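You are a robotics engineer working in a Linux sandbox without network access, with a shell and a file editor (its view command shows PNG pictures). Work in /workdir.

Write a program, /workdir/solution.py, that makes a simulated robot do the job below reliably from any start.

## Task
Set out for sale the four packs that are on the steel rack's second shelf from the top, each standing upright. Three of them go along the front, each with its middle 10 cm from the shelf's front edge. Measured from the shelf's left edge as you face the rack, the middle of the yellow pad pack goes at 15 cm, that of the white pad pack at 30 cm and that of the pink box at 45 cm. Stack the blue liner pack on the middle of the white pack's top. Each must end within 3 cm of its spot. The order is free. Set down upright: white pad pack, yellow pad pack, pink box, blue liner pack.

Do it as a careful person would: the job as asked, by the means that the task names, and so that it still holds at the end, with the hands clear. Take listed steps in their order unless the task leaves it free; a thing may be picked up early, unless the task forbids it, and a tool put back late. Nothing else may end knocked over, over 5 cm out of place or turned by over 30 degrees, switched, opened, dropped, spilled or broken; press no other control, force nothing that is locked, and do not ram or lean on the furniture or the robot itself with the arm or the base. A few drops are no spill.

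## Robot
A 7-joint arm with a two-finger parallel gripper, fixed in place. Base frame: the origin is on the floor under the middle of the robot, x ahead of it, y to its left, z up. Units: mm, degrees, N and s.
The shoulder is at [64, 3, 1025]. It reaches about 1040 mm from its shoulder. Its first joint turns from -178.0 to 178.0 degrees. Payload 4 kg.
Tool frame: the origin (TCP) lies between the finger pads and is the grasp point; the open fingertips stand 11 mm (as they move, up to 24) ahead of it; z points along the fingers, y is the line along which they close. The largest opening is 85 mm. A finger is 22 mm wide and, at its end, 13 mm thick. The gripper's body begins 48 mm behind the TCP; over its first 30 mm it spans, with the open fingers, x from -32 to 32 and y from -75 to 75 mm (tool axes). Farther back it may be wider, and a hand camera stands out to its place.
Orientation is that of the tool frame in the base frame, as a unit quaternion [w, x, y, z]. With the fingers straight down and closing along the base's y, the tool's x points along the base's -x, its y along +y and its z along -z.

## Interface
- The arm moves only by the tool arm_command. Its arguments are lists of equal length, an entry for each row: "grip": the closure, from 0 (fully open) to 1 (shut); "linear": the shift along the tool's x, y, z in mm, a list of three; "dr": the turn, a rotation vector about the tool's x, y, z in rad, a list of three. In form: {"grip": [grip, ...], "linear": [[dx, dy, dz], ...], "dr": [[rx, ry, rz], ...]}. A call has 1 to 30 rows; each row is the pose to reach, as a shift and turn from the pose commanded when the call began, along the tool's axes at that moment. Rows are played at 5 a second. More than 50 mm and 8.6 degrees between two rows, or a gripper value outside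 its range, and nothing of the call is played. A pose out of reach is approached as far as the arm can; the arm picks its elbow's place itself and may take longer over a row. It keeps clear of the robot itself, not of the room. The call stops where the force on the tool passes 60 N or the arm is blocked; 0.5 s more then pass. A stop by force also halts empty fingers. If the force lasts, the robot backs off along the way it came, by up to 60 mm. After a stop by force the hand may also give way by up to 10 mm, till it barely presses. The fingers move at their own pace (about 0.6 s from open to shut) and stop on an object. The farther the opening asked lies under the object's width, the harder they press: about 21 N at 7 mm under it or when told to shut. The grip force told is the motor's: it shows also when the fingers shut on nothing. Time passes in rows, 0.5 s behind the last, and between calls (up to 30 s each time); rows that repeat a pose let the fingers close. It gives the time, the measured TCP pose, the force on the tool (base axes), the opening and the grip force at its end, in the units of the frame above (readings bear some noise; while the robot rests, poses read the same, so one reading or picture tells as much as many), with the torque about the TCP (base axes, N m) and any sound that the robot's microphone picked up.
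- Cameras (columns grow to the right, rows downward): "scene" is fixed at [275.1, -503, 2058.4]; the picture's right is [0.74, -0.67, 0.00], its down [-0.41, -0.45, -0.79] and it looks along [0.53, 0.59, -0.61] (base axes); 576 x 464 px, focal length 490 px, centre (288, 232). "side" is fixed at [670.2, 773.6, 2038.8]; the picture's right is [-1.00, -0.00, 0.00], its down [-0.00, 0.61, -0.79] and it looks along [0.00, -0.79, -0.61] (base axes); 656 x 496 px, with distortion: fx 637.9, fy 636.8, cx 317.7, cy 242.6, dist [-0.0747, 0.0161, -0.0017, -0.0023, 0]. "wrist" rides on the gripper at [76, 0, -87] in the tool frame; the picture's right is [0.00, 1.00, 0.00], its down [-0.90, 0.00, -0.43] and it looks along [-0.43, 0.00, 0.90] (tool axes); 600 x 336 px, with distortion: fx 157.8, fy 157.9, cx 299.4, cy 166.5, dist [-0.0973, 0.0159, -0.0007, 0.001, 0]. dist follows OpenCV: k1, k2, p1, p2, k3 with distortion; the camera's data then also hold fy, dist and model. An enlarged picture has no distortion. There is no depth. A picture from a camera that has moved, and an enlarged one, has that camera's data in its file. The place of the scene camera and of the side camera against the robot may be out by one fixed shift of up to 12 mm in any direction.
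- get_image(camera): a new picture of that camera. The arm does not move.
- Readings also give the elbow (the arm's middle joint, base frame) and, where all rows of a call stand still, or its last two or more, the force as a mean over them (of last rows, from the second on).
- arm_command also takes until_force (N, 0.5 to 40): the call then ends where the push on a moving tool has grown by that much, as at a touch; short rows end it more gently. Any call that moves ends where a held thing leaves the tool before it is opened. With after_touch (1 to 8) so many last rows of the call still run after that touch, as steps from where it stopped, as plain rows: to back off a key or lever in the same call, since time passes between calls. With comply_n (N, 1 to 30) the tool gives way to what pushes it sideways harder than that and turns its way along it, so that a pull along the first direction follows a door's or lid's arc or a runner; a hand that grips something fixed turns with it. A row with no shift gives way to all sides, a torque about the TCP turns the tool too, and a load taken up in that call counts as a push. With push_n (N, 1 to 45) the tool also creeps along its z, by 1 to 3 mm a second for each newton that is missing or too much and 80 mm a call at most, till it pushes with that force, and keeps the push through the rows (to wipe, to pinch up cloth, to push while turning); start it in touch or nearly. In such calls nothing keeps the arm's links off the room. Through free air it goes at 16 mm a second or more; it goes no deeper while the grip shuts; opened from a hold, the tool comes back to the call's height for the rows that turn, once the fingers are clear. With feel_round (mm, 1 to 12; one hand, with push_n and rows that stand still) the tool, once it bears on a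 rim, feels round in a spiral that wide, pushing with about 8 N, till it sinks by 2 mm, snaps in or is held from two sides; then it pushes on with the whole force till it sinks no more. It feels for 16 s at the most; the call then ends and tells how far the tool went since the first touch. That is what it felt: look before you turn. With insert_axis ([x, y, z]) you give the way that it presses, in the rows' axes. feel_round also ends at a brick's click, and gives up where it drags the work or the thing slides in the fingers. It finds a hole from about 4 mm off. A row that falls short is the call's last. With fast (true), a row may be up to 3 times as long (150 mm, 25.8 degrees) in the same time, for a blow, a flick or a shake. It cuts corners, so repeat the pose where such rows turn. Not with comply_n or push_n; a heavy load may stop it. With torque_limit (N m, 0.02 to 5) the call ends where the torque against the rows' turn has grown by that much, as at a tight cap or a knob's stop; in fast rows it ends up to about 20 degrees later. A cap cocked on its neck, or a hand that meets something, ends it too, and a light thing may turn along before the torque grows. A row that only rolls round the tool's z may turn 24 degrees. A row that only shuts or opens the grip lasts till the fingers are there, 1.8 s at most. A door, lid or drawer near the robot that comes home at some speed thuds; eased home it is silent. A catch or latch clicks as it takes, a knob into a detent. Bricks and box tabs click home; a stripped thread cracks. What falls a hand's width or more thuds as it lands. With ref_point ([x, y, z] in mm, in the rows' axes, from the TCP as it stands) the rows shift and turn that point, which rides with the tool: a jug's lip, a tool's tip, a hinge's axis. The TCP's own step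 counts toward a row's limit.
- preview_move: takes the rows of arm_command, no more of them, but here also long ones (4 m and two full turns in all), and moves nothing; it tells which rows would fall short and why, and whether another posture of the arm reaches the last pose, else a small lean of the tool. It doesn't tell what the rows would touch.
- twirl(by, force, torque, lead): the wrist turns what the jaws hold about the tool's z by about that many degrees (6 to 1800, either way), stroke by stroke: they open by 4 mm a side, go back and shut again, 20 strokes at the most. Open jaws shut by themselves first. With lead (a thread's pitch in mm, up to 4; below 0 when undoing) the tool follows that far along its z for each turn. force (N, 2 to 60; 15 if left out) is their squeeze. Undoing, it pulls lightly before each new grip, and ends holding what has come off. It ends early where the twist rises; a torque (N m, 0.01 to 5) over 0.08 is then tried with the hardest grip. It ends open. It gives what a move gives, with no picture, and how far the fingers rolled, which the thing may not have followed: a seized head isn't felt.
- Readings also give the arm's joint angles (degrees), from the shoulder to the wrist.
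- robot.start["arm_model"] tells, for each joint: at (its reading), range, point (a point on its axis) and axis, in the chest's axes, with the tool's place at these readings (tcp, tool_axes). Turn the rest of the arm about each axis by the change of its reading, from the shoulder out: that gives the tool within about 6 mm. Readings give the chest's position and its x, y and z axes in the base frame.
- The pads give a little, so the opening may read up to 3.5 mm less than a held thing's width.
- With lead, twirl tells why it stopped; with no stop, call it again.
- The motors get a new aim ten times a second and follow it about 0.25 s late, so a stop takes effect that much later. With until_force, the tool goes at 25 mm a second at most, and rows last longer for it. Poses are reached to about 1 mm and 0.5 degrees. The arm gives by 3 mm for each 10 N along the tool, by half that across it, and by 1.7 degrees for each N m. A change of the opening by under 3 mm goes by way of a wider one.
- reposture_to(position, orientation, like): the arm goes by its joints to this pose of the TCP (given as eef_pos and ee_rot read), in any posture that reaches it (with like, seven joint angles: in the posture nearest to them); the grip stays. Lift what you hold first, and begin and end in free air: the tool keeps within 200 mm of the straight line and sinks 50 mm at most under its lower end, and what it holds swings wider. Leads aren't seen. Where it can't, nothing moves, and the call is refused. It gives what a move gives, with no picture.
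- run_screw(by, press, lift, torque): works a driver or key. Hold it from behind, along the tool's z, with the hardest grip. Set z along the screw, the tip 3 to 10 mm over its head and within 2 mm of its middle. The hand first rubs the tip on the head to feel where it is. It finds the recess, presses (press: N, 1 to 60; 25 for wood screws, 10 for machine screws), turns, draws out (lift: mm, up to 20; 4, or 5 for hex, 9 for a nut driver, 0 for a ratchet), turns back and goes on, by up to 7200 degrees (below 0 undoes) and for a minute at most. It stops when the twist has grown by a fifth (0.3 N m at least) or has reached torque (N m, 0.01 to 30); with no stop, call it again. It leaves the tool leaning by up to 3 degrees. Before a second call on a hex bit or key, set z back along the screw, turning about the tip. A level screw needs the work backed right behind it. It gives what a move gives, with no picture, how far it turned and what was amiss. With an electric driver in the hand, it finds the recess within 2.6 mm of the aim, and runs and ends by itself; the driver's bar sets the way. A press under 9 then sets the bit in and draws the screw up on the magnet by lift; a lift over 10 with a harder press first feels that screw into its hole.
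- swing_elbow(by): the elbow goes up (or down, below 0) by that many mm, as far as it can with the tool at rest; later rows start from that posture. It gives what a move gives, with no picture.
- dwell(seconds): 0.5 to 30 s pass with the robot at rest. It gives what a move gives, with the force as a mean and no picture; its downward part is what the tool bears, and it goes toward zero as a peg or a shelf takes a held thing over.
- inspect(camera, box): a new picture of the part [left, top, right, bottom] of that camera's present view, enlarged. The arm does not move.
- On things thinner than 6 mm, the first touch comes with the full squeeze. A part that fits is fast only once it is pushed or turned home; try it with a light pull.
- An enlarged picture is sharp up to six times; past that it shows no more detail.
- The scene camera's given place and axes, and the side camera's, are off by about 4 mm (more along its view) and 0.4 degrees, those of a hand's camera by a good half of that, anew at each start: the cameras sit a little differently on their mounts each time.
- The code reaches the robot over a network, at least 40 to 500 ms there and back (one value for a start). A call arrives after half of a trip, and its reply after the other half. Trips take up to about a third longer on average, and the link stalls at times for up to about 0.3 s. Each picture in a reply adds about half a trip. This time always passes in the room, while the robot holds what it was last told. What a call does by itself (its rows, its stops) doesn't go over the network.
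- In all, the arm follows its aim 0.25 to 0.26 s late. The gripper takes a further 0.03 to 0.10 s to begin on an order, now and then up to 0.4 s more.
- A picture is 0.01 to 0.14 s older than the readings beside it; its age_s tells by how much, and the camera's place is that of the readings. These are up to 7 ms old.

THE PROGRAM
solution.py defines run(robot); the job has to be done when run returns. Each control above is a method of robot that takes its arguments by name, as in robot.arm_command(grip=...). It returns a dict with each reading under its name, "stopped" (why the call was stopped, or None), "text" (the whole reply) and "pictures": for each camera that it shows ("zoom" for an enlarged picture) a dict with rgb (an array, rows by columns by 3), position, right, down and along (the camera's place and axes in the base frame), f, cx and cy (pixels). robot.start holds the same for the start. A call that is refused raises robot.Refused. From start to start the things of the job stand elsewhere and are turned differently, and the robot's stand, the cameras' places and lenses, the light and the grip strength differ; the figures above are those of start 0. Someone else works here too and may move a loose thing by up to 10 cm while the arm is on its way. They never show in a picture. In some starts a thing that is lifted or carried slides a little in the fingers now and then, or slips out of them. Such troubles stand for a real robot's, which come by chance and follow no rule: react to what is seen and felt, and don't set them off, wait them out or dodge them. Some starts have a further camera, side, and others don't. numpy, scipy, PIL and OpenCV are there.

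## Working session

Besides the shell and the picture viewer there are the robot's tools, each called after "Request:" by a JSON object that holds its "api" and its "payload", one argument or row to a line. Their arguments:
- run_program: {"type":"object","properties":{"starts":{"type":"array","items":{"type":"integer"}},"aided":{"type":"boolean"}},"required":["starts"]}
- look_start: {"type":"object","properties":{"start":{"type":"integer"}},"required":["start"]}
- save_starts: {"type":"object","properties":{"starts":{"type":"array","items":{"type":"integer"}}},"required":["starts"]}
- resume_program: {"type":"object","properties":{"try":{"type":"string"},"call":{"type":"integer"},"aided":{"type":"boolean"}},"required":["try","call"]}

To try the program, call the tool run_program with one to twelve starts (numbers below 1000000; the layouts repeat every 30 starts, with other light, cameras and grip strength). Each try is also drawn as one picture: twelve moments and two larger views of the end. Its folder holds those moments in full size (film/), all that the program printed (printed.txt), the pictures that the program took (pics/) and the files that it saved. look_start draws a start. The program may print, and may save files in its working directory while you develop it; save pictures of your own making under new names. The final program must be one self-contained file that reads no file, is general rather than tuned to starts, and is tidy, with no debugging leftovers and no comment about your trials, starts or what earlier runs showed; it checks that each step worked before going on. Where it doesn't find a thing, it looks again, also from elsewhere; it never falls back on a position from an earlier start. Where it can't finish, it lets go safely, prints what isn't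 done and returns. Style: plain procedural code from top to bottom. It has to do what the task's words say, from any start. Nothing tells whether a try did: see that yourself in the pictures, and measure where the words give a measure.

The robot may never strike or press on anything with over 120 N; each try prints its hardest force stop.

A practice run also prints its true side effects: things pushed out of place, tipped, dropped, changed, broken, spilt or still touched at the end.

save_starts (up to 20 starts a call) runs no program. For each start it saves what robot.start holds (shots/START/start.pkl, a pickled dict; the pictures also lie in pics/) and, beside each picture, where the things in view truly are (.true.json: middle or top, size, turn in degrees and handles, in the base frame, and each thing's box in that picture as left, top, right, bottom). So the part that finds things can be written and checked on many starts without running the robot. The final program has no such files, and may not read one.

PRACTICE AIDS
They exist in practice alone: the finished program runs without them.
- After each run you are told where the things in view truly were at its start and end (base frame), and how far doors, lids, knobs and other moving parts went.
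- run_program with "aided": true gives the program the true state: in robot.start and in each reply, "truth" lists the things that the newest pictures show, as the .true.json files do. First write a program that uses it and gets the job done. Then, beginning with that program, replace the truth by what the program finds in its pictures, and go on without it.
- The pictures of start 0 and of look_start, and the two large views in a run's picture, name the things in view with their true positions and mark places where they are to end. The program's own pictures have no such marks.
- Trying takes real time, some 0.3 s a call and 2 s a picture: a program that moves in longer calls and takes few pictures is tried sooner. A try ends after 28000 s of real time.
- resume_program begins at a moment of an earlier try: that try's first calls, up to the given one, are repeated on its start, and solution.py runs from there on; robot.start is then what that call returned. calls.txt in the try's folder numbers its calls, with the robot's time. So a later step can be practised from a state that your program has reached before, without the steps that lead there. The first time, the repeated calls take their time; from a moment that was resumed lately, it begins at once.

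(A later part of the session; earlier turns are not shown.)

```bash
cd /workdir/dev; cat p2a_rack.py p2b_packs.py; cat t_see.py t_now.py; cat devtools.py
```

```text
# ---------------------------------------------------------------- seeing the rack

def camera_axes(picture):
    return np.array([picture["right"], picture["down"], picture["along"]])


def project(picture, points):
    """Pixels of base-frame points in an undistorted picture; far outside for points behind it."""
    local = (points - np.array(picture["position"])) @ camera_axes(picture).T
    pixels = local[..., :2] / np.maximum(local[..., 2:], 1e-3) * picture["f"]
    return np.where(local[..., 2:] > 20, pixels + [picture["cx"], picture["cy"]], -1e4)


def sample(image, pixels):
    """The image's values at the pixels, and zero outside it."""
    flat = np.clip(pixels, -1e4, 1e4).astype(np.float32).reshape(-1, pixels.shape[-2], 2)
    values = cv2.remap(image, flat, None, cv2.INTER_LINEAR, borderValue=0)
    return values.reshape(pixels.shape[:-1] + image.shape[2:])


def log_colour(picture):
    return np.log(picture["rgb"].astype(np.float32) + 12)


def edge_field(picture, blur=1.5, faint=0.01):
    """How strongly and which way edges run at each pixel, as a vector of twice their angle."""
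    grey = cv2.GaussianBlur(log_colour(picture).mean(2), (0, 0), 0.8)
    gx, gy = (cv2.Sobel(grey, cv2.CV_32F, dx, 1 - dx, scale=1 / 8) for dx in (1, 0))
    field = np.dstack([gy * gy - gx * gx, -2 * gx * gy]) / (gx * gx + gy * gy + faint ** 2)[..., None]
    return cv2.GaussianBlur(field, (0, 0), blur)


def line_points(lines, step):
    """Points along lines, each with a second one a little farther along."""
    ends = [np.linspace(a, b, int(np.linalg.norm(np.subtract(b, a)) / step) + 2) for a, b in lines]
    return np.concatenate([[e[:-1], e[:-1] + 0.1 * (e[1:] - e[:-1])] for e in ends], 1)


def alignment(edges, sides):
    """How well short sides, in pixels, run along the edges sampled on them (-1 to 1), and their lengths."""
    (along, across), (du, dv) = np.moveaxis(edges, -1, 0), np.moveaxis(sides, -1, 0)
    length = np.hypot(du, dv) + 1e-6
    return (along * (du * du - dv * dv) + across * 2 * du * dv) / length ** 2, length


def edge_score(views, points, racks):
    """For poses of the rack, how well its lines fall on edges in the views."""
    racks = np.atleast_2d(racks)
    placed = points[:, None] @ turn_z(racks[:, 3]).swapaxes(1, 2) + racks[:, None, :3]
    total = 0
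    for picture, field in views:
        here, onward = project(picture, placed)
        fit, length = alignment(sample(field, here), onward - here)
        depth = np.sum((racks[:, :3] - picture["position"]) * turn_z(racks[:, 3])[:, :, 0], 1)
        total = total + (fit * np.sqrt(np.minimum(length, 2))).sum(1) * np.clip(depth / 70, 0, 1)
    return total


def racks_at(yaw, ahead, left):
    """Rack poses whose front left corner lies ahead and to the left along the rack's own axes."""
    yaw, ahead, left = (v.ravel() for v in np.meshgrid(yaw, ahead, left, indexing="ij"))
    corner = (turn_z(yaw) @ np.c_[ahead, left, LEVEL + 0 * yaw][..., None])[..., 0]
    return np.c_[corner, yaw]


def find_rack(picture):
    """The rack's pose from a fixed camera: first its beams, then its post and the shelf's seam."""
    views = [(picture, edge_field(picture))]
    yaws, aheads = np.arange(-75, 75.1, 1), np.arange(200, 850, 5)
    beams = line_points([((0, -1000, z), (0, 800, z)) for z in BEAM_EDGES], 30)
    scores = np.array([edge_score(views, beams, racks_at(yaw, aheads, 0)) for yaw in yaws])
    peaks = np.argwhere(scores == cv2.dilate(scores, np.ones((5, 5))))
    peaks = peaks[np.argsort(-scores[tuple(peaks.T)])[:12]]
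    lines, best = line_points(RACK_LINES, 15), []
    for i, j in peaks:
        racks = racks_at(yaws[i], aheads[j], np.arange(-400, 1000, 4))
        rack = racks[np.argmax(edge_score(views, lines, racks))]
        best.append(climb(lambda racks: edge_score(views, lines, racks), rack, [4, 4, 0, 0.4]))
    return max(best, key=lambda found: found[1])


def climb(score, start, steps, rounds=5):
    """The nearest peak of a score that takes many candidates at once, and its height."""
    moves = np.unique(np.array(list(product((-1, 0, 1), repeat=len(start)))) * steps, axis=0)
    here, height = np.array(start, float), score(np.array([start], float))[0]
    for _ in range(rounds):
        for _ in range(12):
            scores = score(here + moves)
            if scores.max() <= height + 1e-9:
                break
            here, height = here + moves[np.argmax(scores)], scores.max()
        moves = moves / 2
    return here, height


def mount_error(start, pictures):
    """How far the hand's camera sits from its given place, in its own axes, from the open pads."""
    wrist = start["pictures"]["wrist"]
    outline = [(-12, 42.6, -17), (-12, 42.6, 5), (-8, 42.6, 9), (10, 42.6, 9), (10, 50, 9), (10, 50, 1)]
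    right = line_points(zip(outline, outline[1:]), 1)
    points = np.concatenate([right, right[::-1] * [1, -1, 1]], 1) @ measured_axes(start).T + start["eef_pos"]
    points = (points - wrist["position"]) @ camera_axes(wrist).T
    greys = [cv2.GaussianBlur(log_colour(picture).mean(2), (0, 0), 0.7) for picture in pictures]

    def contrast(shifts):
        total = 0
        for picture, grey in zip(pictures, greys):
            seen = (points[:, None] - shifts[:, None]) @ camera_axes(picture) + picture["position"]
            here, onward = project(picture, seen)
            out = (onward - here)[..., ::-1] * [1, -1]
            out /= np.linalg.norm(out, axis=-1, keepdims=True)
            total = total + np.tanh(3 * (sample(grey, here + out) - sample(grey, here - out))).sum(1)
        return total

    shifts = np.array(list(product(np.arange(-9, 9.1, 1), np.arange(-9, 9.1, 1), range(-12, 13, 2))))
    return climb(contrast, shifts[np.argmax(contrast(shifts))], [0.5, 0.5, 1], 3)[0]


def refine_rack(rack, pictures):
    """The rack's pose made exact from the hand camera's pictures."""
    lines = line_points(RACK_LINES + [((20, -WIDTH, 0), (20, 0, 0))], 10)
    views = [(picture, edge_field(picture)) for picture in pictures]
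    for shifts, direction in ((np.arange(-45, 46, 2), 0), (np.arange(-45, 46, 2), 1)) * 2:
        racks = rack + shifts[:, None] * np.r_[turn_z(rack[3])[:, direction], 0]
        rack = racks[np.argmax(edge_score(views, lines, racks))]
    return climb(lambda racks: edge_score(views, lines, racks), rack, [2, 2, 0, 0.25])


# ---------------------------------------------------------------- seeing the packs

def ramp(values, low, high):
    return np.clip((values - low) / (high - low), 0, 1)


def disc(radius):
    return cv2.getStructuringElement(cv2.MORPH_ELLIPSE, (2 * radius + 1, 2 * radius + 1))


def blurred(image, mask, sigma):
    """An image blurred within a mask, with nothing taken in from outside it."""
    total, weight = (cv2.GaussianBlur(values, (0, 0), sigma) for values in (image * mask, mask))
    return total / np.maximum(weight, 1e-3)


def paint(mask, pixels):
    """Fill the convex hull of the pixels."""
    if np.abs(pixels).max() < 5000:
        cv2.fillConvexPoly(mask, cv2.convexHull(np.int32(16 * pixels)), 1, shift=4)


def hulls(image, least):
    """The convex hulls of an image's bright patches that have at least a given area."""
    mask = np.zeros(image.shape, np.float32)
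    for outline in cv2.findContours(np.uint8(image > 0.5), cv2.RETR_EXTERNAL, cv2.CHAIN_APPROX_SIMPLE)[0]:
        if cv2.contourArea(outline) > least:
            paint(mask, outline)
    return mask


def hand_mask(s, picture):
    """The pixels that the open hand covers in a picture of its own camera."""
    mask, balls = np.zeros(picture["rgb"].shape[:2], np.uint8), hand_balls(85)
    place, axes = s.camera
    for ball in balls[balls[:, 2] > -100]:
        local = (ball[:3] + 1.1 * ball[3] * SPHERE - place) @ axes.T
        paint(mask, project(picture, local @ camera_axes(picture) + picture["position"]))
    return mask > 0


def read_view(s, picture):
    """The camera in the shelf frame, with a map for each pack: 1 where it shows, -1 for bare ground."""
    view = {key: picture[key] for key in ("f", "cx", "cy")}
    view.update(zip(("right", "down", "along"), camera_axes(picture) @ turn_z(s.rack[3])))
    view["position"] = eye = to_shelf(s, picture["position"])
    v, u = np.indices(picture["rgb"].shape[:2])
    rays = np.dstack([u - view["cx"], v - view["cy"], view["f"] + 0 * u]) @ camera_axes(view)
    x, y = np.moveaxis(eye[:2] + rays[..., :2] * eye[2] / np.maximum(-rays[..., 2:], 1e-3), -1, 0)
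    free = ~hand_mask(s, picture)
    shelf = free & (x > 0) & (x < 490) & (y < -2) & (y > -WIDTH)

    colour = cv2.GaussianBlur(log_colour(picture), (0, 0), 0.8)
    red, green, blue = np.moveaxis(colour, -1, 0)
    chroma = red - green + 1j * ((red + green) / 2 - blue)
    chroma -= np.median(chroma.real[shelf]) + 1j * np.median(chroma.imag[shelf])
    shows = {}
    for name, (hue, spread, strength) in COLOUR.items():
        off = np.abs(wrap(np.angle(chroma, deg=True) - hue))
        shows[name] = ramp(np.abs(chroma), 0.6 * strength, 1.4 * strength) * ramp(off, spread + 8, spread - 8)
    above, least = np.float32(free & (x > 0)), (view["f"] / 12) ** 2
    coloured = np.max([hulls(cv2.morphologyEx(np.float32(shown) * above, cv2.MORPH_OPEN, disc(2)), least)
                       for shown in shows.values()], 0)

    # The white pack has the shelf's colour, but the shelf has no fine detail.
    plain = np.float32(shelf & (x > 24) & (x < 470) & (np.abs(y + 697) > 8))
    plain, grey = cv2.erode(plain * (1 - coloured), disc(4)), colour.mean(2)
    detail = blurred(np.abs(grey - blurred(grey, plain, 1.4)), plain, 1.2)
    rough = np.float32(ramp(detail - np.median(detail[plain > 0]), 0.005, 0.013)) * plain
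    rough = cv2.morphologyEx(rough, cv2.MORPH_CLOSE, disc(5))
    inside = hulls(cv2.morphologyEx(rough, cv2.MORPH_OPEN, disc(1)), least)
    rough = cv2.erode(np.maximum.reduce([rough, 0.75 * inside, 1 - plain]), disc(2)) * plain

    bare = above * (1 - coloured) * (1 - cv2.dilate(rough, disc(3)))
    view["maps"] = {name: np.float32(above * shown - bare * (1 - shown)) for name, shown in shows.items()}
    shadow = ramp(blurred(grey, plain, 12) - grey, 0.05, 0.15)
    view["maps"]["white"] = np.float32(rough * (2 - 0.75 * shadow) - plain - 0.7 * (free & (x < 24)))
    view["edges"] = edge_field(picture, 1, 0.03) * cv2.erode(np.float32(free & (x > 24)), disc(4))[..., None]
    return view


def pack_shape(name):
    """Points on the convex parts of a pack, its body and its fins, from its foot."""
    length, width, height = SIZE[name]
    corners = np.array(list(product((-1, 1), repeat=3)))
    half, rounding = np.array([length, width, height]) / 2, np.array(ROUNDING[name])
    octant = SPHERE[SPHERE.min(1) >= 0] * rounding + half - rounding
    fins = corners * [length / 2 + FIN[name], 1, 0.45 * height]
    return [part + [0, 0, height / 2] for part in ((corners[:, None] * octant).reshape(-1, 3), fins)]


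def overlap(view, name, parts, pose):
    """The pack's map within its outline at a pose, and the whole outline's area."""
    pixels = [project(view, part @ turn_z(pose[3]).T + pose[:3]) for part in parts]
    low, high = np.int32(np.vstack(pixels).min(0)).clip(0), (np.int32(np.vstack(pixels).max(0)) + 2).clip(0)
    window = view["maps"][name][low[1]:high[1], low[0]:high[0]]
    mask = np.zeros(window.shape, np.float32)
    for part in pixels if window.size else []:
        paint(mask, part - low)
    return mask * window, cv2.contourArea(cv2.convexHull(np.float32(pixels[0])))


def agreement(view, name, pose):
    """How well the seen part of a pack's outline matches (-1 to 1), and which share of it is seen."""
    values, area = overlap(view, name, pack_shape(name), pose)
    return values.sum() / (np.abs(values).sum() + 1), np.count_nonzero(np.abs(values) > 0.2) / (area + 1)


def on_edges(view, points):
    """How many pixels of the points' outline run along edges of the view."""
    corners = cv2.convexHull(np.float32(project(view, points)))[:, 0]
    sides = np.roll(corners, -1, 0) - corners
    pixels = corners + np.linspace(0.06, 0.94, 8)[:, None, None] * sides
    fit, length = alignment(sample(view["edges"], pixels).mean(0), sides)
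    return fit @ np.minimum(length, 120)


def fit_pack(view, name, guess):
    """The pose near a guess at which the pack's outline fits the view best, and its score."""
    parts, best = pack_shape(name), guess[[0, 1, 3]]

    def misfit(place):
        pose = np.insert(place, 2, guess[2])
        body = parts[0] @ turn_z(pose[3]).T + pose[:3]
        return -overlap(view, name, parts, pose)[0].sum() - 10 * on_edges(view, body)

    for size in (10, 4):
        simplex = best + size * np.vstack([np.eye(3), -np.ones(3) / 2])
        found = minimize(misfit, best, method="Nelder-Mead",
                         options=dict(initial_simplex=simplex, xatol=0.3, fatol=5))
        best = found.x
    return np.array([best[0], best[1], guess[2], wrap(best[2], 180)]), -found.fun


def locate(view, name, level):
    """Search the whole shelf for a pack that stands at a level; its pose and its score."""
    x, y = (v.ravel() for v in np.meshgrid(np.arange(20, 480, 10), np.arange(-1000, 0, 10)))
    heights = SIZE[name][2] * np.array([0.1, 0.37, 0.63, 0.9])
    cloud = np.array(list(product((-28, -14, 0, 14, 28), (-24, 0, 24), heights)))
    points = np.c_[x, y, level + 0 * x][:, None] + cloud
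    votes = sample(cv2.blur(view["maps"][name], (5, 5)), project(view, points)).sum(1)
    near = votes >= votes.max() - 0.1 * abs(votes.max())
    near &= np.hypot(x - x[votes.argmax()], y - y[votes.argmax()]) < 60
    fits = [fit_pack(view, name, np.array([x[near].mean(), y[near].mean(), level, heading]))
            for heading in (-60, -15, 30, 75)]
    return max(fits, key=lambda fit: fit[1])
import sys; sys.path.insert(0,'/workdir/dev')
from devtools import *
exec(source(['p0_head','p1_geometry','p2a_rack','p2b_packs']))
np.set_printoptions(precision=1,suppress=True,linewidth=190)
rows=[]
for a in sys.argv[1:]:
    r,n,name=a.split(':'); D=pickle.load(open(f'runs/{r}/see{int(n):03d}.pkl','rb'))
    s=SimpleNamespace(rack=D['rack'],camera=D['camera']); v=read_view(s,D['pic'])
    pose=max((locate(v,name,l) for l in LEVELS[name]),key=lambda f:f[1])[0]
    t=D['truth'].get(name,np.zeros(5))
    print(a,pose,t,np.round(agreement(v,name,pose),2),np.round(agreement(v,name,t[:4]),2))
    im=np.ascontiguousarray(D['pic']['rgb'][...,::-1]); m=np.repeat((127+127*v['maps'][name]).astype(np.uint8)[...,None],3,2)
    for p,c in ((t,(0,255,0)),(pose,(0,0,255))):
        h=cv2.convexHull(np.int32(project(v,pack_shape(name)[0]@turn_z(p[3]).T+p[:3]).round())); cv2.polylines(m,[h],True,c,1)
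    rows.append(cv2.resize(np.vstack([im,m]),(600,672)))
while len(rows)%3: rows.append(0*rows[0])
cv2.imwrite('pics/mont.png',np.vstack([np.hstack(rows[k:k+3]) for k in range(0,len(rows),3)]))
import sys,re,glob
for f in sorted(glob.glob(f'/workdir/runs/{sys.argv[1]}/events.txt')):
    out=[]; last=''
    for l in open(f):
        if l.startswith(('CARRY','PUSH')):
            m=re.match(r'(\w)\w+ (\w)\w+ \[.*?\] -> \[(.*?)\]',l); last=m.group(2); goal=[float(x) for x in m.group(3).split()]; kind=m.group(1)
        for n,v in re.findall(r'\[(\w+) now \[(.*?)\]\]',l):
            v=[float(x) for x in v.split()]
            if n[0]==last: out.append(f"{kind}{n[0]}({v[0]-goal[0]:.0f},{v[1]-goal[1]:.0f},{(v[3]-goal[3]+90)%180-90:.0f}{'' if v[4]<3 else ' TILT%d'%v[4]})"); last=''
            else: out.append(f"**{n}{v}@{l.split()[0]}**")
    print(f.split('/')[-2],' '.join(out))
import sys,pickle,time; sys.path.insert(0,'/workdir/dev')
import numpy as np
KEY={'white pad pack':'white','yellow pad pack':'yellow','pink tampon box':'pink','blue liner pack':'blue'}
def source(parts):
    return ''.join(open(f'/workdir/dev/{p}.py').read() for p in parts)
def true_rack(things):
    for t in things:
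        if 'left panel' in t['name']:
            a=t['yaw']+90; c,s=np.cos(np.radians(a)),np.sin(np.radians(a))
            o=np.array(t['top'])-np.array([[c,-s,0],[s,c,0],[0,0,1]])@np.array([258,-355,0]); return np.r_[o,a]
def true_packs(things,rack):
    out={}; a=rack[3]; c,s=np.cos(np.radians(a)),np.sin(np.radians(a)); R=np.array([[c,-s,0],[s,c,0],[0,0,1]])
    for t in things:
        if t['name'] in KEY:
            p=(np.array(t['centre'])-rack[:3])@R; p[2]=t['foot_top_z'][0]-rack[2] if 'foot_top_z' in t else p[2]-dict(white=47,yellow=54,pink=50,blue=41)[KEY[t['name']]]
            yaw=t.get('yaw')
            if yaw is None:
                C=np.array(t['corners']); d=max([C[0]+C[1]-C[2]-C[3],C[0]+C[3]-C[2]-C[1]],key=lambda d:np.hypot(*d[:2])); yaw=np.degrees(np.arctan2(d[1],d[0]))
                p[2]=t['top_z']-rack[2]-dict(white=94,yellow=107,pink=100,blue=81)[KEY[t['name']]]
            out[KEY[t['name']]]=np.r_[p,(yaw-a+90)%180-90,t.get('tilt',-1)]
    return out
def get_rack(st):
    r=true_rack(st['truth'])
    if r is None:   # start 4: panel not listed
        t=[x for x in st['truth'] if x['name']=='upper tea carton flap']
        r=np.r_[np.array(t[0]['centre'][:2])-[121,-533],1377,0] if t else np.array([600,300,1377,0.])
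    return r
def dataset(g,runs=('007',),pick=None):
    """yields start, s, list of (view, picture, truth)"""
    import glob
    from common import load
    from types import SimpleNamespace
    for r in runs:
      for f in sorted(glob.glob(f'/workdir/runs/{r}_start*/log.pkl')):
        i=int(f.split('start')[1].split('/')[0]); D=pickle.load(open(f,'rb')); st=load(i%30)
        w=st['pictures']['wrist']; R=g['measured_axes'](st)
        e=g['mount_error'](st,[L['pic'] for L in D['log'][1:6:2]]) if 'mount' not in D else D['mount']
        s=SimpleNamespace(rack=D['rack'],camera=((w['position']+e@g['camera_axes'](w)-np.array(st['eef_pos']))@R,g['camera_axes'](w)@R))
        out=[]
        for L in D['log']:
            pic=dict(L['pic'],position=L['pic']['position']+e@g['camera_axes'](L['pic']))
            out.append((g['read_view'](s,pic),pic,true_packs(L['truth'],D['rack'])))
        yield i,s,out
```

```bash
cd /workdir; ls runs | tail -30; cut -c1-230 runs/035_start22/events.txt | grep -v '^   grip' | head -120
```

```text
016_start23
016_start24
016_start25
016_start26
016_start27
016_start28
016_start29
017_start20
018_start20
019_start20
020_start20
021_start20
022_start20
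023_start20
024_start20
025_start20
026_start20
027_start20
028_start20
029_start20
030_start20
031_start20
032_start20
033_start20
034_start20
035_start22
035_start23
035_start26
035_start27
036_start22
rack (464, 576, 3) [ 390.  213. 1377.    0.] 185
  UNFOLD to [-150. -450.  175.    0.   22.] [ 26. -29.  53.  40. -12.  97.  29.] gaps [-20. 139.] drift 461
   move  at [ -99. -451.  174.   -0.   22.] w 85.0 0.0 F  q [ 29. -26.  54.  44. -11.  91.  28.] elb [-485. -308.   25.] [-2. -6. -4.]   
   move  at [-104. -249.  172.   -0.   22.] w 85.0 0.1 F  q [ -5. -30.   9.  59. -10.  84.  10.] elb [-540. -198.   13.] [-0. 66.  4.]   
refined [ 400.  202. 1377.    0.] 808 err [0. 2. 0. 0.]
 see#5 t=25 None at [-114. -238.  172.   -0.   22.] doubt ['blue', 'pink', 'white', 'yellow'] w[3. 1. 5.] y[-3.  3. -7.] p[-2.  0. -1.]
   move  at [ -12. -188.  173.   30.   22.] w 85.0 0.0 F  q [ 27. -18.  36.  54. -29.  84.  30.] elb [-453. -264.   47.] [ 1.  6. -0.]   
 see#6 t=32 white at [ -12. -188.  173.   30.   22.] doubt ['blue', 'pink', 'yellow'] w[ 2. -0.  6.] y[-3.  3. -7.]k p[-2.  0. -1.]k
   move  at [-130. -445.  173.   -0.   22.] w 85.0 0.0 F  q [ 25. -26.  58.  43. -17.  94.  32.] elb [-498. -281.   32.] [3. 8. 6.]   
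 see#7 t=36 yellow at [-130. -445.  173.   -0.   22.] doubt ['blue', 'pink'] w[ 2. -0.  6.]k y[-1. -1. -1.] p[-1. -1.  1.] b[-0.  0.  2.]
   move  at [ -42. -486.  174.  -40.   22.] w 85.0 0.0 F  q [-20. -14.  15.  56.   6.  69.  -1.] elb [-431. -173.   56.] [29. 88.  9.]   
  UNFOLD to [ -42. -486.  175.  -40.   22.] [ 21. -18.  28.  55.  36.  75. -16.] gaps [71. 79.] drift 93
   reposture [-20. -14.  15.  56.   6.  69.  -1.] -> [ 21. -18.  28.  55.  36.  75. -16.] True [ -43. -486.  175.  -40.   22.] t 44.1
 see#8 t=44 pink at [ -43. -486.  175.  -40.   22.] doubt ['blue'] w[ 2. -0.  6.]k y[-1. -1. -1.]k p[-2. -2. -0.] b[ 0. -1.  0.]
   move  at [  49. -501.  174.  -10.   22.] w 85.0 0.0 F  q [ 69. -24.  68.  39.  20.  78.  13.] elb [-395. -361.   37.] [ -7. -40. -11.]   
 see#9 t=48 blue at [  49. -501.  174.  -10.   22.] doubt [] w[ 2. -0.  6.]k y[-1. -1. -1.]k p[-2. -2. -0.]k b[-1. -1.  0.]
PLAN w:c[ 290. -300.    0.](68) y(70) b:c[ 100. -420.    0.](91) w(66) b(71) p(65)
   move  at [ -10. -190.  177.   30.   22.] w 85.0 0.0 F  q [ 59. -26.  33.  53.   4.  81.  12.] elb [-427. -359.   29.] [ 22. -88. -19.]   
  UNFOLD to [ -11. -188.  175.   30.   22.] [ 28. -18.  37.  53. -29.  85.  30.] gaps [140. 139.] drift 93
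   reposture [ 59. -26.  33.  53.   4.  81.  12.] -> [ 28. -18.  37.  53. -29.  85.  30.] True [ -11. -188.  175.   30.   22.] t 66.6
 see#10 t=67 white at [ -11. -188.  175.   30.   22.] doubt [] w[5. 1. 4.] y[-1. -1. -1.]k p[-2. -2. -0.]k b[-1. -1.  0.]k
   move  at [  63. -107.   85.    4.   22.] w 85.0 0.0 F  q [  6. -19. -12.  79.  13.  54. -16.] elb [-480. -220.   45.] [-22.  47.  -2.]   
 see#11 t=72 white at [  63. -107.   85.    4.   22.] doubt [] w[ 2. -0. -1.] y[-1. -1. -1.]k p[-2. -2. -0.]k b[-1. -1.  0.]k
CARRY white [ 166. -103.    0.   -1.] -> [ 290. -300.    0.    0.] cost 75 pick [ 128. -103.   57.   -1.   22.]
   move  at [  58. -101.   85.   -1.   22.] w 85.0 0.0 F  q [ 16. -18. -13.  78.  29.  60. -32.] elb [-464. -241.   52.] [-38.  48.   2.]   
   move {'until_force': 6} at [ 127. -103.   58.   -1.   22.] w 85.0 0.1 F [0.3, 0.7, 0.7] q [ 15. -11. -10.  80.  29.  51. -31.] elb [-423. -229.   60.] [-11.  14.  -1.]   
   move  at [ 252. -300.   72.    0.   22.] w 46.5 4.1 F  q [  6.   4.  28.  64. -28.  49.  26.] elb [-309. -204.   66.] [12. 67.  4.]   
   move {'until_force': 5} at [ 251. -299.   62.    0.   22.] w 46.5 4.6 F [-0.5, -0.5, -0.8] q [  7.   3.  28.  67. -28.  47.  27.] elb [-313. -205.   70.] [13. 66.  7.]   
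   move {'until_force': 3} at [ 251. -299.   55.    0.   22.] w 46.5 4.6 F [-1.9, -0.2, 3.2] q [  7.   3.  27.  69. -28.  45.  27.] elb [-316. -203.   66.] [14. 68.  3.] stopped in row 10: the force on the tool changed by as much 
   move  at [ 182. -299.   82.    0.   22.] w 85.5 0.0 F  q [  7.  -5.  26.  70. -21.  51.  23.] elb [-378. -213.   68.] [ 8. 55.  7.]   
 see#12 t=96 white at [ 182. -299.   82.    0.   22.] doubt [] [white now [ 288. -297.   -1.   -3.   -1.]] w[ 2. -3.  4.] y[-1. -1. -1.]k p[-2. -2. -0.]k b[-1. -1.  0.]k
   move  at [-125. -448.  176.    0.   22.] w 85.5 0.0 F  q [ 28. -24.  64.  40. -21.  97.  33.] elb [-481. -284.   35.] [ 7. 13.  6.]   
 see#13 t=103 yellow at [-125. -448.  176.    0.   22.] doubt [] w[ 2. -3.  4.]k y[ 1. -1. -1.] p[-2. -2. -0.]k b[-1. -1.  0.]k
   move  at [ -19. -446.   95.   -1.   22.] w 85.5 0.1 F  q [ 18. -23.  54.  68. -22.  71.  39.] elb [-492. -262.   38.] [11. 23. 11.]   
 see#14 t=108 yellow at [ -19. -446.   95.   -1.   22.] doubt [] w[ 2. -3.  4.]k y[-1. -2. -1.] p[-2. -2. -0.]k b[-1. -1.  0.]k
CARRY yellow [  73. -449.    0.   -1.] -> [ 100. -150.    0.    0.] cost 71 pick [  49. -449.   65.   -1.   22.]
   move  at [ -20. -447.   95.   -1.   22.] w 85.5 0.1 F  q [ 19. -23.  54.  68. -22.  71.  39.] elb [-491. -260.   33.] [13. 24.  7.]   
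   move {'until_force': 6} at [  50. -448.   65.   -1.   22.] w 85.5 0.1 F [-0.8, 0.1, 0.1] q [ 25. -19.  59.  74. -25.  61.  42.] elb [-454. -264.   48.] [18. 34. 12.]   
   move  at [  76. -152.   80.   -0.   22.] w 56.5 5.1 F  q [ -8. -20. -13.  80.   2.  52.  -7.] elb [-480. -184.   46.] [-24.  91.   1.]   
   move {'until_force': 5} at [  75. -151.   69.   -0.   22.] w 56.5 4.9 F [0.0, 0.2, -0.7] q [ -8. -20. -13.  83.   2.  50.  -7.] elb [-488. -185.   41.] [-8. 46. -3.]   
   move {'until_force': 3} at [  75. -151.   66.   -0.   22.] w 56.5 5.8 F [-0.6, -0.1, 3.0] q [ -8. -21. -13.  83.   2.  49.  -7.] elb [-488. -186.   42.] [-7. 47. -1.] stopped in row 8: the force on the tool changed by as much a
   move  at [   7. -150.   94.    0.   22.] w 84.7 0.0 F  q [ 10. -25.  -7.  79.  16.  61. -18.] elb [-519. -237.   28.] [-54.  90.  -1.]   
 see#15 t=133 yellow at [   7. -150.   94.    0.   22.] doubt [] w[ 2. -3.  4.]k [yellow now [ 102. -148.   -1.    3.   -1.]] y[-1. -2. -1.] p[-2. -2. -0.]k b[-1. -1.  0.]k
   move  at [  44. -502.  174.  -10.   22.] w 84.7 0.1 F  q [ 65. -20.  80.  38.   4.  78.  19.] elb [-391. -333.   44.] [ -4. -11.  -4.]   
 see#16 t=140 blue at [  44. -502.  174.  -10.   22.] doubt [] w[ 2. -3.  4.]k y[-1. -2. -1.]k p[-2. -2. -0.]k b[-2. -1.  1.]
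   move  at [ 211. -451.   73.  -66.   22.] w 84.7 0.1 F  q [ 25.  25.  54.  41.  26.  73. -44.] elb [-172. -131.   26.] [ 12.  81. -12.]   
 see#17 t=147 blue at [ 211. -451.   73.  -66.   22.] doubt ['white'] w[-137. -523.   84.] y[-1. -2. -1.]k p[-2. -2. -0.]k b[-2. -0. -0.]
  APPROACH gave up blue carry [ 240. -514.   49.  -66.   22.] ['white']
   move  at [  14. -689.  172.  -50.   22.] w 84.7 0.0 F  q [-36.  16.  49.  28. -38.  74.  14.] elb [-245. -280.   52.] [74. 61.  8.]   
  UNFOLD to [  11. -689.  175.  -50.   22.] [-63.  16. -10.  26.  -1.  71.   4.] gaps [92. 95.] drift 96
   reposture [-36.  16.  49.  28. -38.  74.  14.] -> [-49.  16.  19.  27. -20.  73.   9.] True [  17. -695.  161.  -50.   24.] t 157.1
   reposture [-49.  16.  20.  27. -20.  72.   9.] -> [-63.  16. -10.  26.  -1.  71.   4.] True [  11. -689.  175.  -50.   22.] t 159.5
 see#18 t=160 white at [  11. -689.  175.  -50.   22.] doubt ['white'] w[-137. -523.   84.]k y[-1. -2. -1.]k p[-2. -2. -0.]k b[-2. -0. -0.]k
   move  at [  12. -690.  175.  -50.   22.] w 84.7 0.1 F  q [-61.  16.  -8.  26.  -3.  71.   4.] elb [-293. -302.   52.] [25. 39.  8.]   
 see#19 t=163 white at [  12. -690.  175.  -50.   22.] doubt ['white'] w[-137. -523.   84.]k y[-1. -2. -1.]k p[-2. -2. -0.]k b[-2. -0. -0.]k
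   move  at [ -70. -239.  174.   40.   22.] w 84.7 0.0 F  q [-137.    6.  -75.   43.  -77.  118.   50.] elb [-378. -221.   67.] [63. 79. 23.]   
  UNFOLD to [ -70. -239.  175.   40.   22.] [ 41. -20.  61.  46. -41. 102.  40.] gaps [106. 143.] drift 104
   reposture [-137.    6.  -75.   43.  -77.  118.   50.] -> [-106.    2.  -49.   43.  -71.  116.   47.] True [ -21. -220.  140.   39.   30.] t 175.1
   reposture [-107.    2.  -50.   44.  -71.  116.   47.] -> [-74.  -3. -22.  44. -65. 113.  44.] True [ -10. -186.  127.   36.   35.] t 177.6
   reposture [-72.  -3. -21.  44. -64. 113.  43.] -> [-43.  -8.   4.  44. -58. 111.  40.] True [ -36. -172.  140.   31.   35.] t 180.1
   reposture [-39.  -8.   6.  44. -57. 111.  40.] -> [ -1. -14.  32.  45. -50. 106.  40.] True [ -79. -174.  171.   33.   29.] t 183.0
   reposture [  1. -14.  33.  45. -48. 106.  39.] -> [ 41. -20.  61.  46. -41. 102.  40.] True [ -70. -239.  175.   40.   22.] t 185.9
 see#20 t=186 None at [ -70. -239.  175.   40.   22.] doubt ['white'] w[ 5. -1. -2.] y[-1. -2. -1.]k p[-2. -2. -0.]k b[-2. -0. -0.]k
   move  at [ 103. -353.  176.   20.   22.] w 84.7 0.0 F  q [ 91. -20. 101.  31. -19.  88.  32.] elb [-326. -341.   46.] [ -2. -10.  -2.]   
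 see#21 t=192 white at [ 103. -353.  176.   20.   22.] doubt [] w[ 1. -2.  5.] y[-1. -2. -1.]k p[-2. -2. -0.]k b[-2. -0. -0.]k
PLAN b:c[ 100. -480.    0.](96) w(66) b(69) p(65)
   move  at [  45. -501.  175.  -10.   22.] w 84.7 0.1 F  q [ 63. -13. 101.  38. -21.  80.  28.] elb [-370. -287.   60.] [18. 35. 12.]   
 see#22 t=209 blue at [  45. -501.  175.  -10.   22.] doubt [] w[ 1. -2.  5.]k y[-1. -2. -1.]k p[-2. -2. -0.]k b[-2. -1.  1.]
   move  at [ 195. -453.   86.  -61.   22.] w 84.7 0.0 F [0.3, 0.6, 0.3] q [ 34.  39. 118.  47. -39.  73. -14.] elb [-105.  -64.  -31.] [116. 157. -82.] stopped in row 13: the arm was blocked (forearm on something outside);  [[210
  TRAVEL failed [ 211. -450.   77.  -65.   22.] the hand was stopped on its way: stopped in row 13: the arm 
 see#23 t=216 blue at [ 195. -453.   86.  -61.   22.] doubt ['white'] w[-156. -562.   86.] y[-1. -2. -1.]k p[-2. -2. -0.]k b[-2. -1.  2.]
   move  at [ -28. -750.  173.  -40.   15.] w 84.7 0.0 F  q [-50.  22.  66.  33. -82.  77.  37.] elb [-247. -331.   37.] [131.  42.   7.]   
  UNFOLD to [ -29. -750.  175.  -40.   15.] [-86.  19. -22.  30. -25.  64.  26.] gaps [137. 134.] drift 136
   reposture [-50.  22.  66.  33. -82.  77.  37.] -> [-62.  21.  37.  32. -63.  73.  33.] True [ -30. -770.  143.  -39.   18.] t 226.5
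   reposture [-62.  21.  37.  32. -64.  73.  33.] -> [-74.  20.   8.  31. -44.  68.  30.] True [ -28. -768.  143.  -40.   18.] t 228.9
   reposture [-73.  20.  10.  32. -46.  68.  30.] -> [-86.  19. -22.  30. -25.  64.  26.] True [ -28. -750.  174.  -40.   15.] t 231.2
 see#24 t=231 white at [ -28. -750.  174.  -40.   15.] doubt ['white'] w[-156. -562.   86.]k y[-1. -2. -1.]k p[-2. -2. -0.]k b[-2. -1.  2.]k
   move  at [ -28. -750.  176.  -40.   15.] w 84.7 0.0 F  q [-84.  19. -17.  30. -29.  64.  28.] elb [-333. -339.   46.] [43. 35. 16.]   
  UNFOLD to [ -29. -750.  175.  -40.   15.] [-92.  21. -38.  30. -13.  63.  23.] gaps [134. 134.] drift 57
   reposture [-84.  19. -17.  30. -29.  64.  28.] -> [-92.  21. -38.  30. -13.  63.  23.] True [ -29. -750.  174.  -40.   15.] t 237.7
 see#25 t=238 white at [ -29. -750.  174.  -40.   15.] doubt ['white'] w[-156. -562.   86.]k y[-1. -2. -1.]k p[-2. -2. -0.]k b[-2. -1.  2.]k
   move  at [ -70. -235.  178.   40.   22.] w 84.7 0.0 F  q [-142.    8.  -86.   43.  -72.  115.   48.] elb [-390. -225.   64.] [51. 73. 19.]   
  UNFOLD to [ -70. -239.  175.   40.   22.] [-131.   20. -111.   43.  -41.  102.   40.] gaps [109. 132.] drift 92
   reposture [-142.    8.  -86.   43.  -72.  115.   48.] -> [-131.   20. -111.   43.  -41.  102.   40.] True [ -70. -240.  176.   40.   22.] t 248.0
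 see#26 t=248 None at [ -70. -240.  176.   40.   22.] doubt ['white'] w[ 3. -1. -1.] y[-1. -2. -1.]k p[-2. -2. -0.]k b[-2. -1.  2.]k
   move  at [ 101. -353.  175.   20.   22.] w 84.7 0.0 F  q [-82.  21. -74.  29. -18.  88.  31.] elb [-331. -345.   44.] [ -2. -14.  -4.]   
 see#27 t=253 white at [ 101. -353.  175.   20.   22.] doubt [] w[ 1. -2.  5.] y[-1. -2. -1.]k p[-2. -2. -0.]k b[-2. -1.  2.]k
PLAN b:c[ 100. -420.    0.](86) w(67) b(71) p(65)
   move  at [  45. -500.  175.  -10.   22.] w 84.7 0.0 F  q [-107.   13.  -70.   37.  -20.   78.   27.] elb [-377. -287.   56.] [16. 33.  8.]   
 see#28 t=268 blue at [  45. -500.  175.  -10.   22.] doubt [] w[ 1. -2.  5.]k y[-1. -2. -1.]k p[-2. -2. -0.]k b[-2. -1.  1.]
   move  at [ 208. -452.   78.  -65.   22.] w 84.7 0.1 F  q [-153.  -37.  -81.   39.  -21.   72.  -25.] elb [-119.  -73.  -18.] [ 70. 140. -58.]   
 see#29 t=275 blue at [ 208. -452.   78.  -65.   22.] doubt ['white'] w[-146. -530.   87.] y[-2. -2. -1.]k p[-2. -2. -0.]k b[-2. -0. -0.]
  APPROACH gave up blue carry [ 239. -514.   49.  -64.   22.] ['white']
   move  at [ -53. -575.  214.  -52.   22.] w 84.7 0.0 F [-0.3, -0.8, -0.3] q [-177.   -7.  -92.   32.  -33.   81.   12.] elb [-285. -186.   64.] [94. 95.  5.] the arm fell short  [[-86.49350911820824, -590.352093050793, 231.19098
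  TRAVEL failed [   3. -697.  175.  -50.   22.] the hand was stopped on its way: the arm fell short
  UNFOLD to [   3. -697.  175.  -50.   22.] [-76.  19. -44.  24.  21.  72.  -0.] gaps [109.  99.] drift 164
   reposture [-177.   -7.  -92.   32.  -33.   81.   12.] -> [-143.    2.  -76.   29.  -15.   78.    8.] True [-103. -572.  254.  -51.   16.] t 284.2
   reposture [-147.    2.  -82.   30.  -14.   78.    8.] -> [-109.   10.  -60.   27.    3.   75.    4.] True [-100. -640.  235.  -50.   17.] t 286.9
   reposture [-110.   10.  -59.   28.    0.   74.    4.] -> [-76.  19. -44.  24.  21.  72.  -0.] True [   3. -697.  175.  -50.   22.] t 289.5
 see#30 t=290 white at [   3. -697.  175.  -50.   22.] doubt ['white'] w[-146. -530.   87.]k y[-1. -2. -1.]k p[-2. -2. -0.]k b[-2. -0. -0.]k
   move  at [   3. -697.  175.  -50.   22.] w 84.7 0.0 F  q [-77.  19. -47.  25.  22.  72.  -1.] elb [-321. -334.   46.] [ 4. 10.  3.]   
 see#31 t=293 white at [   3. -697.  175.  -50.   22.] doubt ['white'] w[-146. -530.   87.]k y[-1. -2. -1.]k p[-2. -2. -0.]k b[-2. -0. -0.]k
   move  at [ -68. -240.  176.   40.   22.] w 84.7 0.1 F  q [-133.   16. -102.   42.  -50.  106.   43.] elb [-424. -273.   51.] [14. 29.  7.]   
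 see#32 t=300 None at [ -68. -240.  176.   40.   22.] doubt ['white'] w[ 4. -1. -1.] y[-1. -2. -1.]k p[-2. -2. -0.]k b[-2. -0. -0.]k
   move  at [ 102. -354.  173.   20.   22.] w 84.7 0.1 F  q [-81.  19. -67.  29. -23.  88.  33.] elb [-331. -335.   47.] [-2. -4. -1.]   
 see#33 t=305 white at [ 102. -354.  173.   20.   22.] doubt [] w[ 1. -2.  5.] y[-1. -2. -1.]k p[-2. -2. -0.]k b[-2. -0. -0.]k
PLAN b:c[ 100. -480.    0.](93) w(66) b(69) p(65)
   move  at [  44. -500.  177.  -10.   22.] w 84.7 0.1 F  q [-101.   13.  -60.   35.  -24.   80.   28.] elb [-366. -290.   58.] [21. 32. 10.]   
 see#34 t=321 blue at [  44. -500.  177.  -10.   22.] doubt [] w[ 1. -2.  5.]k y[-1. -2. -1.]k p[-2. -2. -0.]k b[-2. -1.  1.]
   move  at [ 213. -451.   78.  -65.   22.] w 84.7 0.1 F  q [-14.  26. -39.  36.  84.  91. -56.] elb [-167. -253.   29.] [ 12. -41.  -7.]   
 see#35 t=327 blue at [ 213. -451.   78.  -65.   22.] doubt [] w[ 1. -2.  5.]k y[-1. -2. -1.]k p[-2. -2. -0.]k b[-2. -1. -0.]
CARRY blue [ 244. -531.    0.  -76.] -> [ 100. -480.    0.    0.] cost 91 pick [ 240. -513.   49.  -66.   22.]
   move  at [ 214. -450.   77.  -66.   22.] w 84.7 0.2 F  q [-12.  27. -38.  35.  84.  92. -56.] elb [-158. -248.   23.] [ 12. -39.  -9.]   
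   move {'until_force': 6} at [ 241. -513.   48.  -66.   22.] w 84.7 0.1 F [-0.3, 0.1, -0.6] q [-20.  30. -38.  36.  81.  84. -57.] elb [-152. -282.   16.] [  5. -39.  -7.]   
   move  at [  83. -480.   65.   -0.   22.] w 46.0 3.5 F  q [-117.    7.  -62.   65.  -49.   70.   56.] elb [-370. -240.   69.] [66. 81. 29.]   
   move {'until_force': 5} at [  83. -479.   53.   -0.   22.] w 46.0 3.5 F [0.1, 0.3, -0.5] q [-119.    6.  -62.   68.  -51.   70.   58.] elb [-363. -230.   68.] [78. 89. 29.]   
   move {'until_force': 3} at [  83. -479.   46.   -0.   22.] w 46.0 4.6 F [-1.0, 0.4, 2.3] q [-120.    5.  -62.   70.  -53.   70.   60.] elb [-364. -225.   70.] [81. 93. 32.] stopped in row 11: the force on the tool changed by as
   move  at [  14. -478.   74.   -0.   22.] w 85.0 0.1 F  q [-130.    1.  -54.   67.  -64.   87.   64.] elb [-347. -199.   68.] [134. 103.  37.]   
 see#36 t=353 blue at [  14. -478.   74.   -0.   22.] doubt [] w[ 1. -2.  5.]k y[-1. -2. -1.]k p[-2. -2. -0.]k [blue now [ 106. -479.   -1.   -8.   -1.]] b[-3. -1.  0.]
   move  at [  90. -301.  176.   -0.   22.] w 85.0 0.1 F  q [-126.  -13.  -49.   49.  -74.   92.   37.] elb [-286. -114.   60.] [117. 150.   1.]   
```

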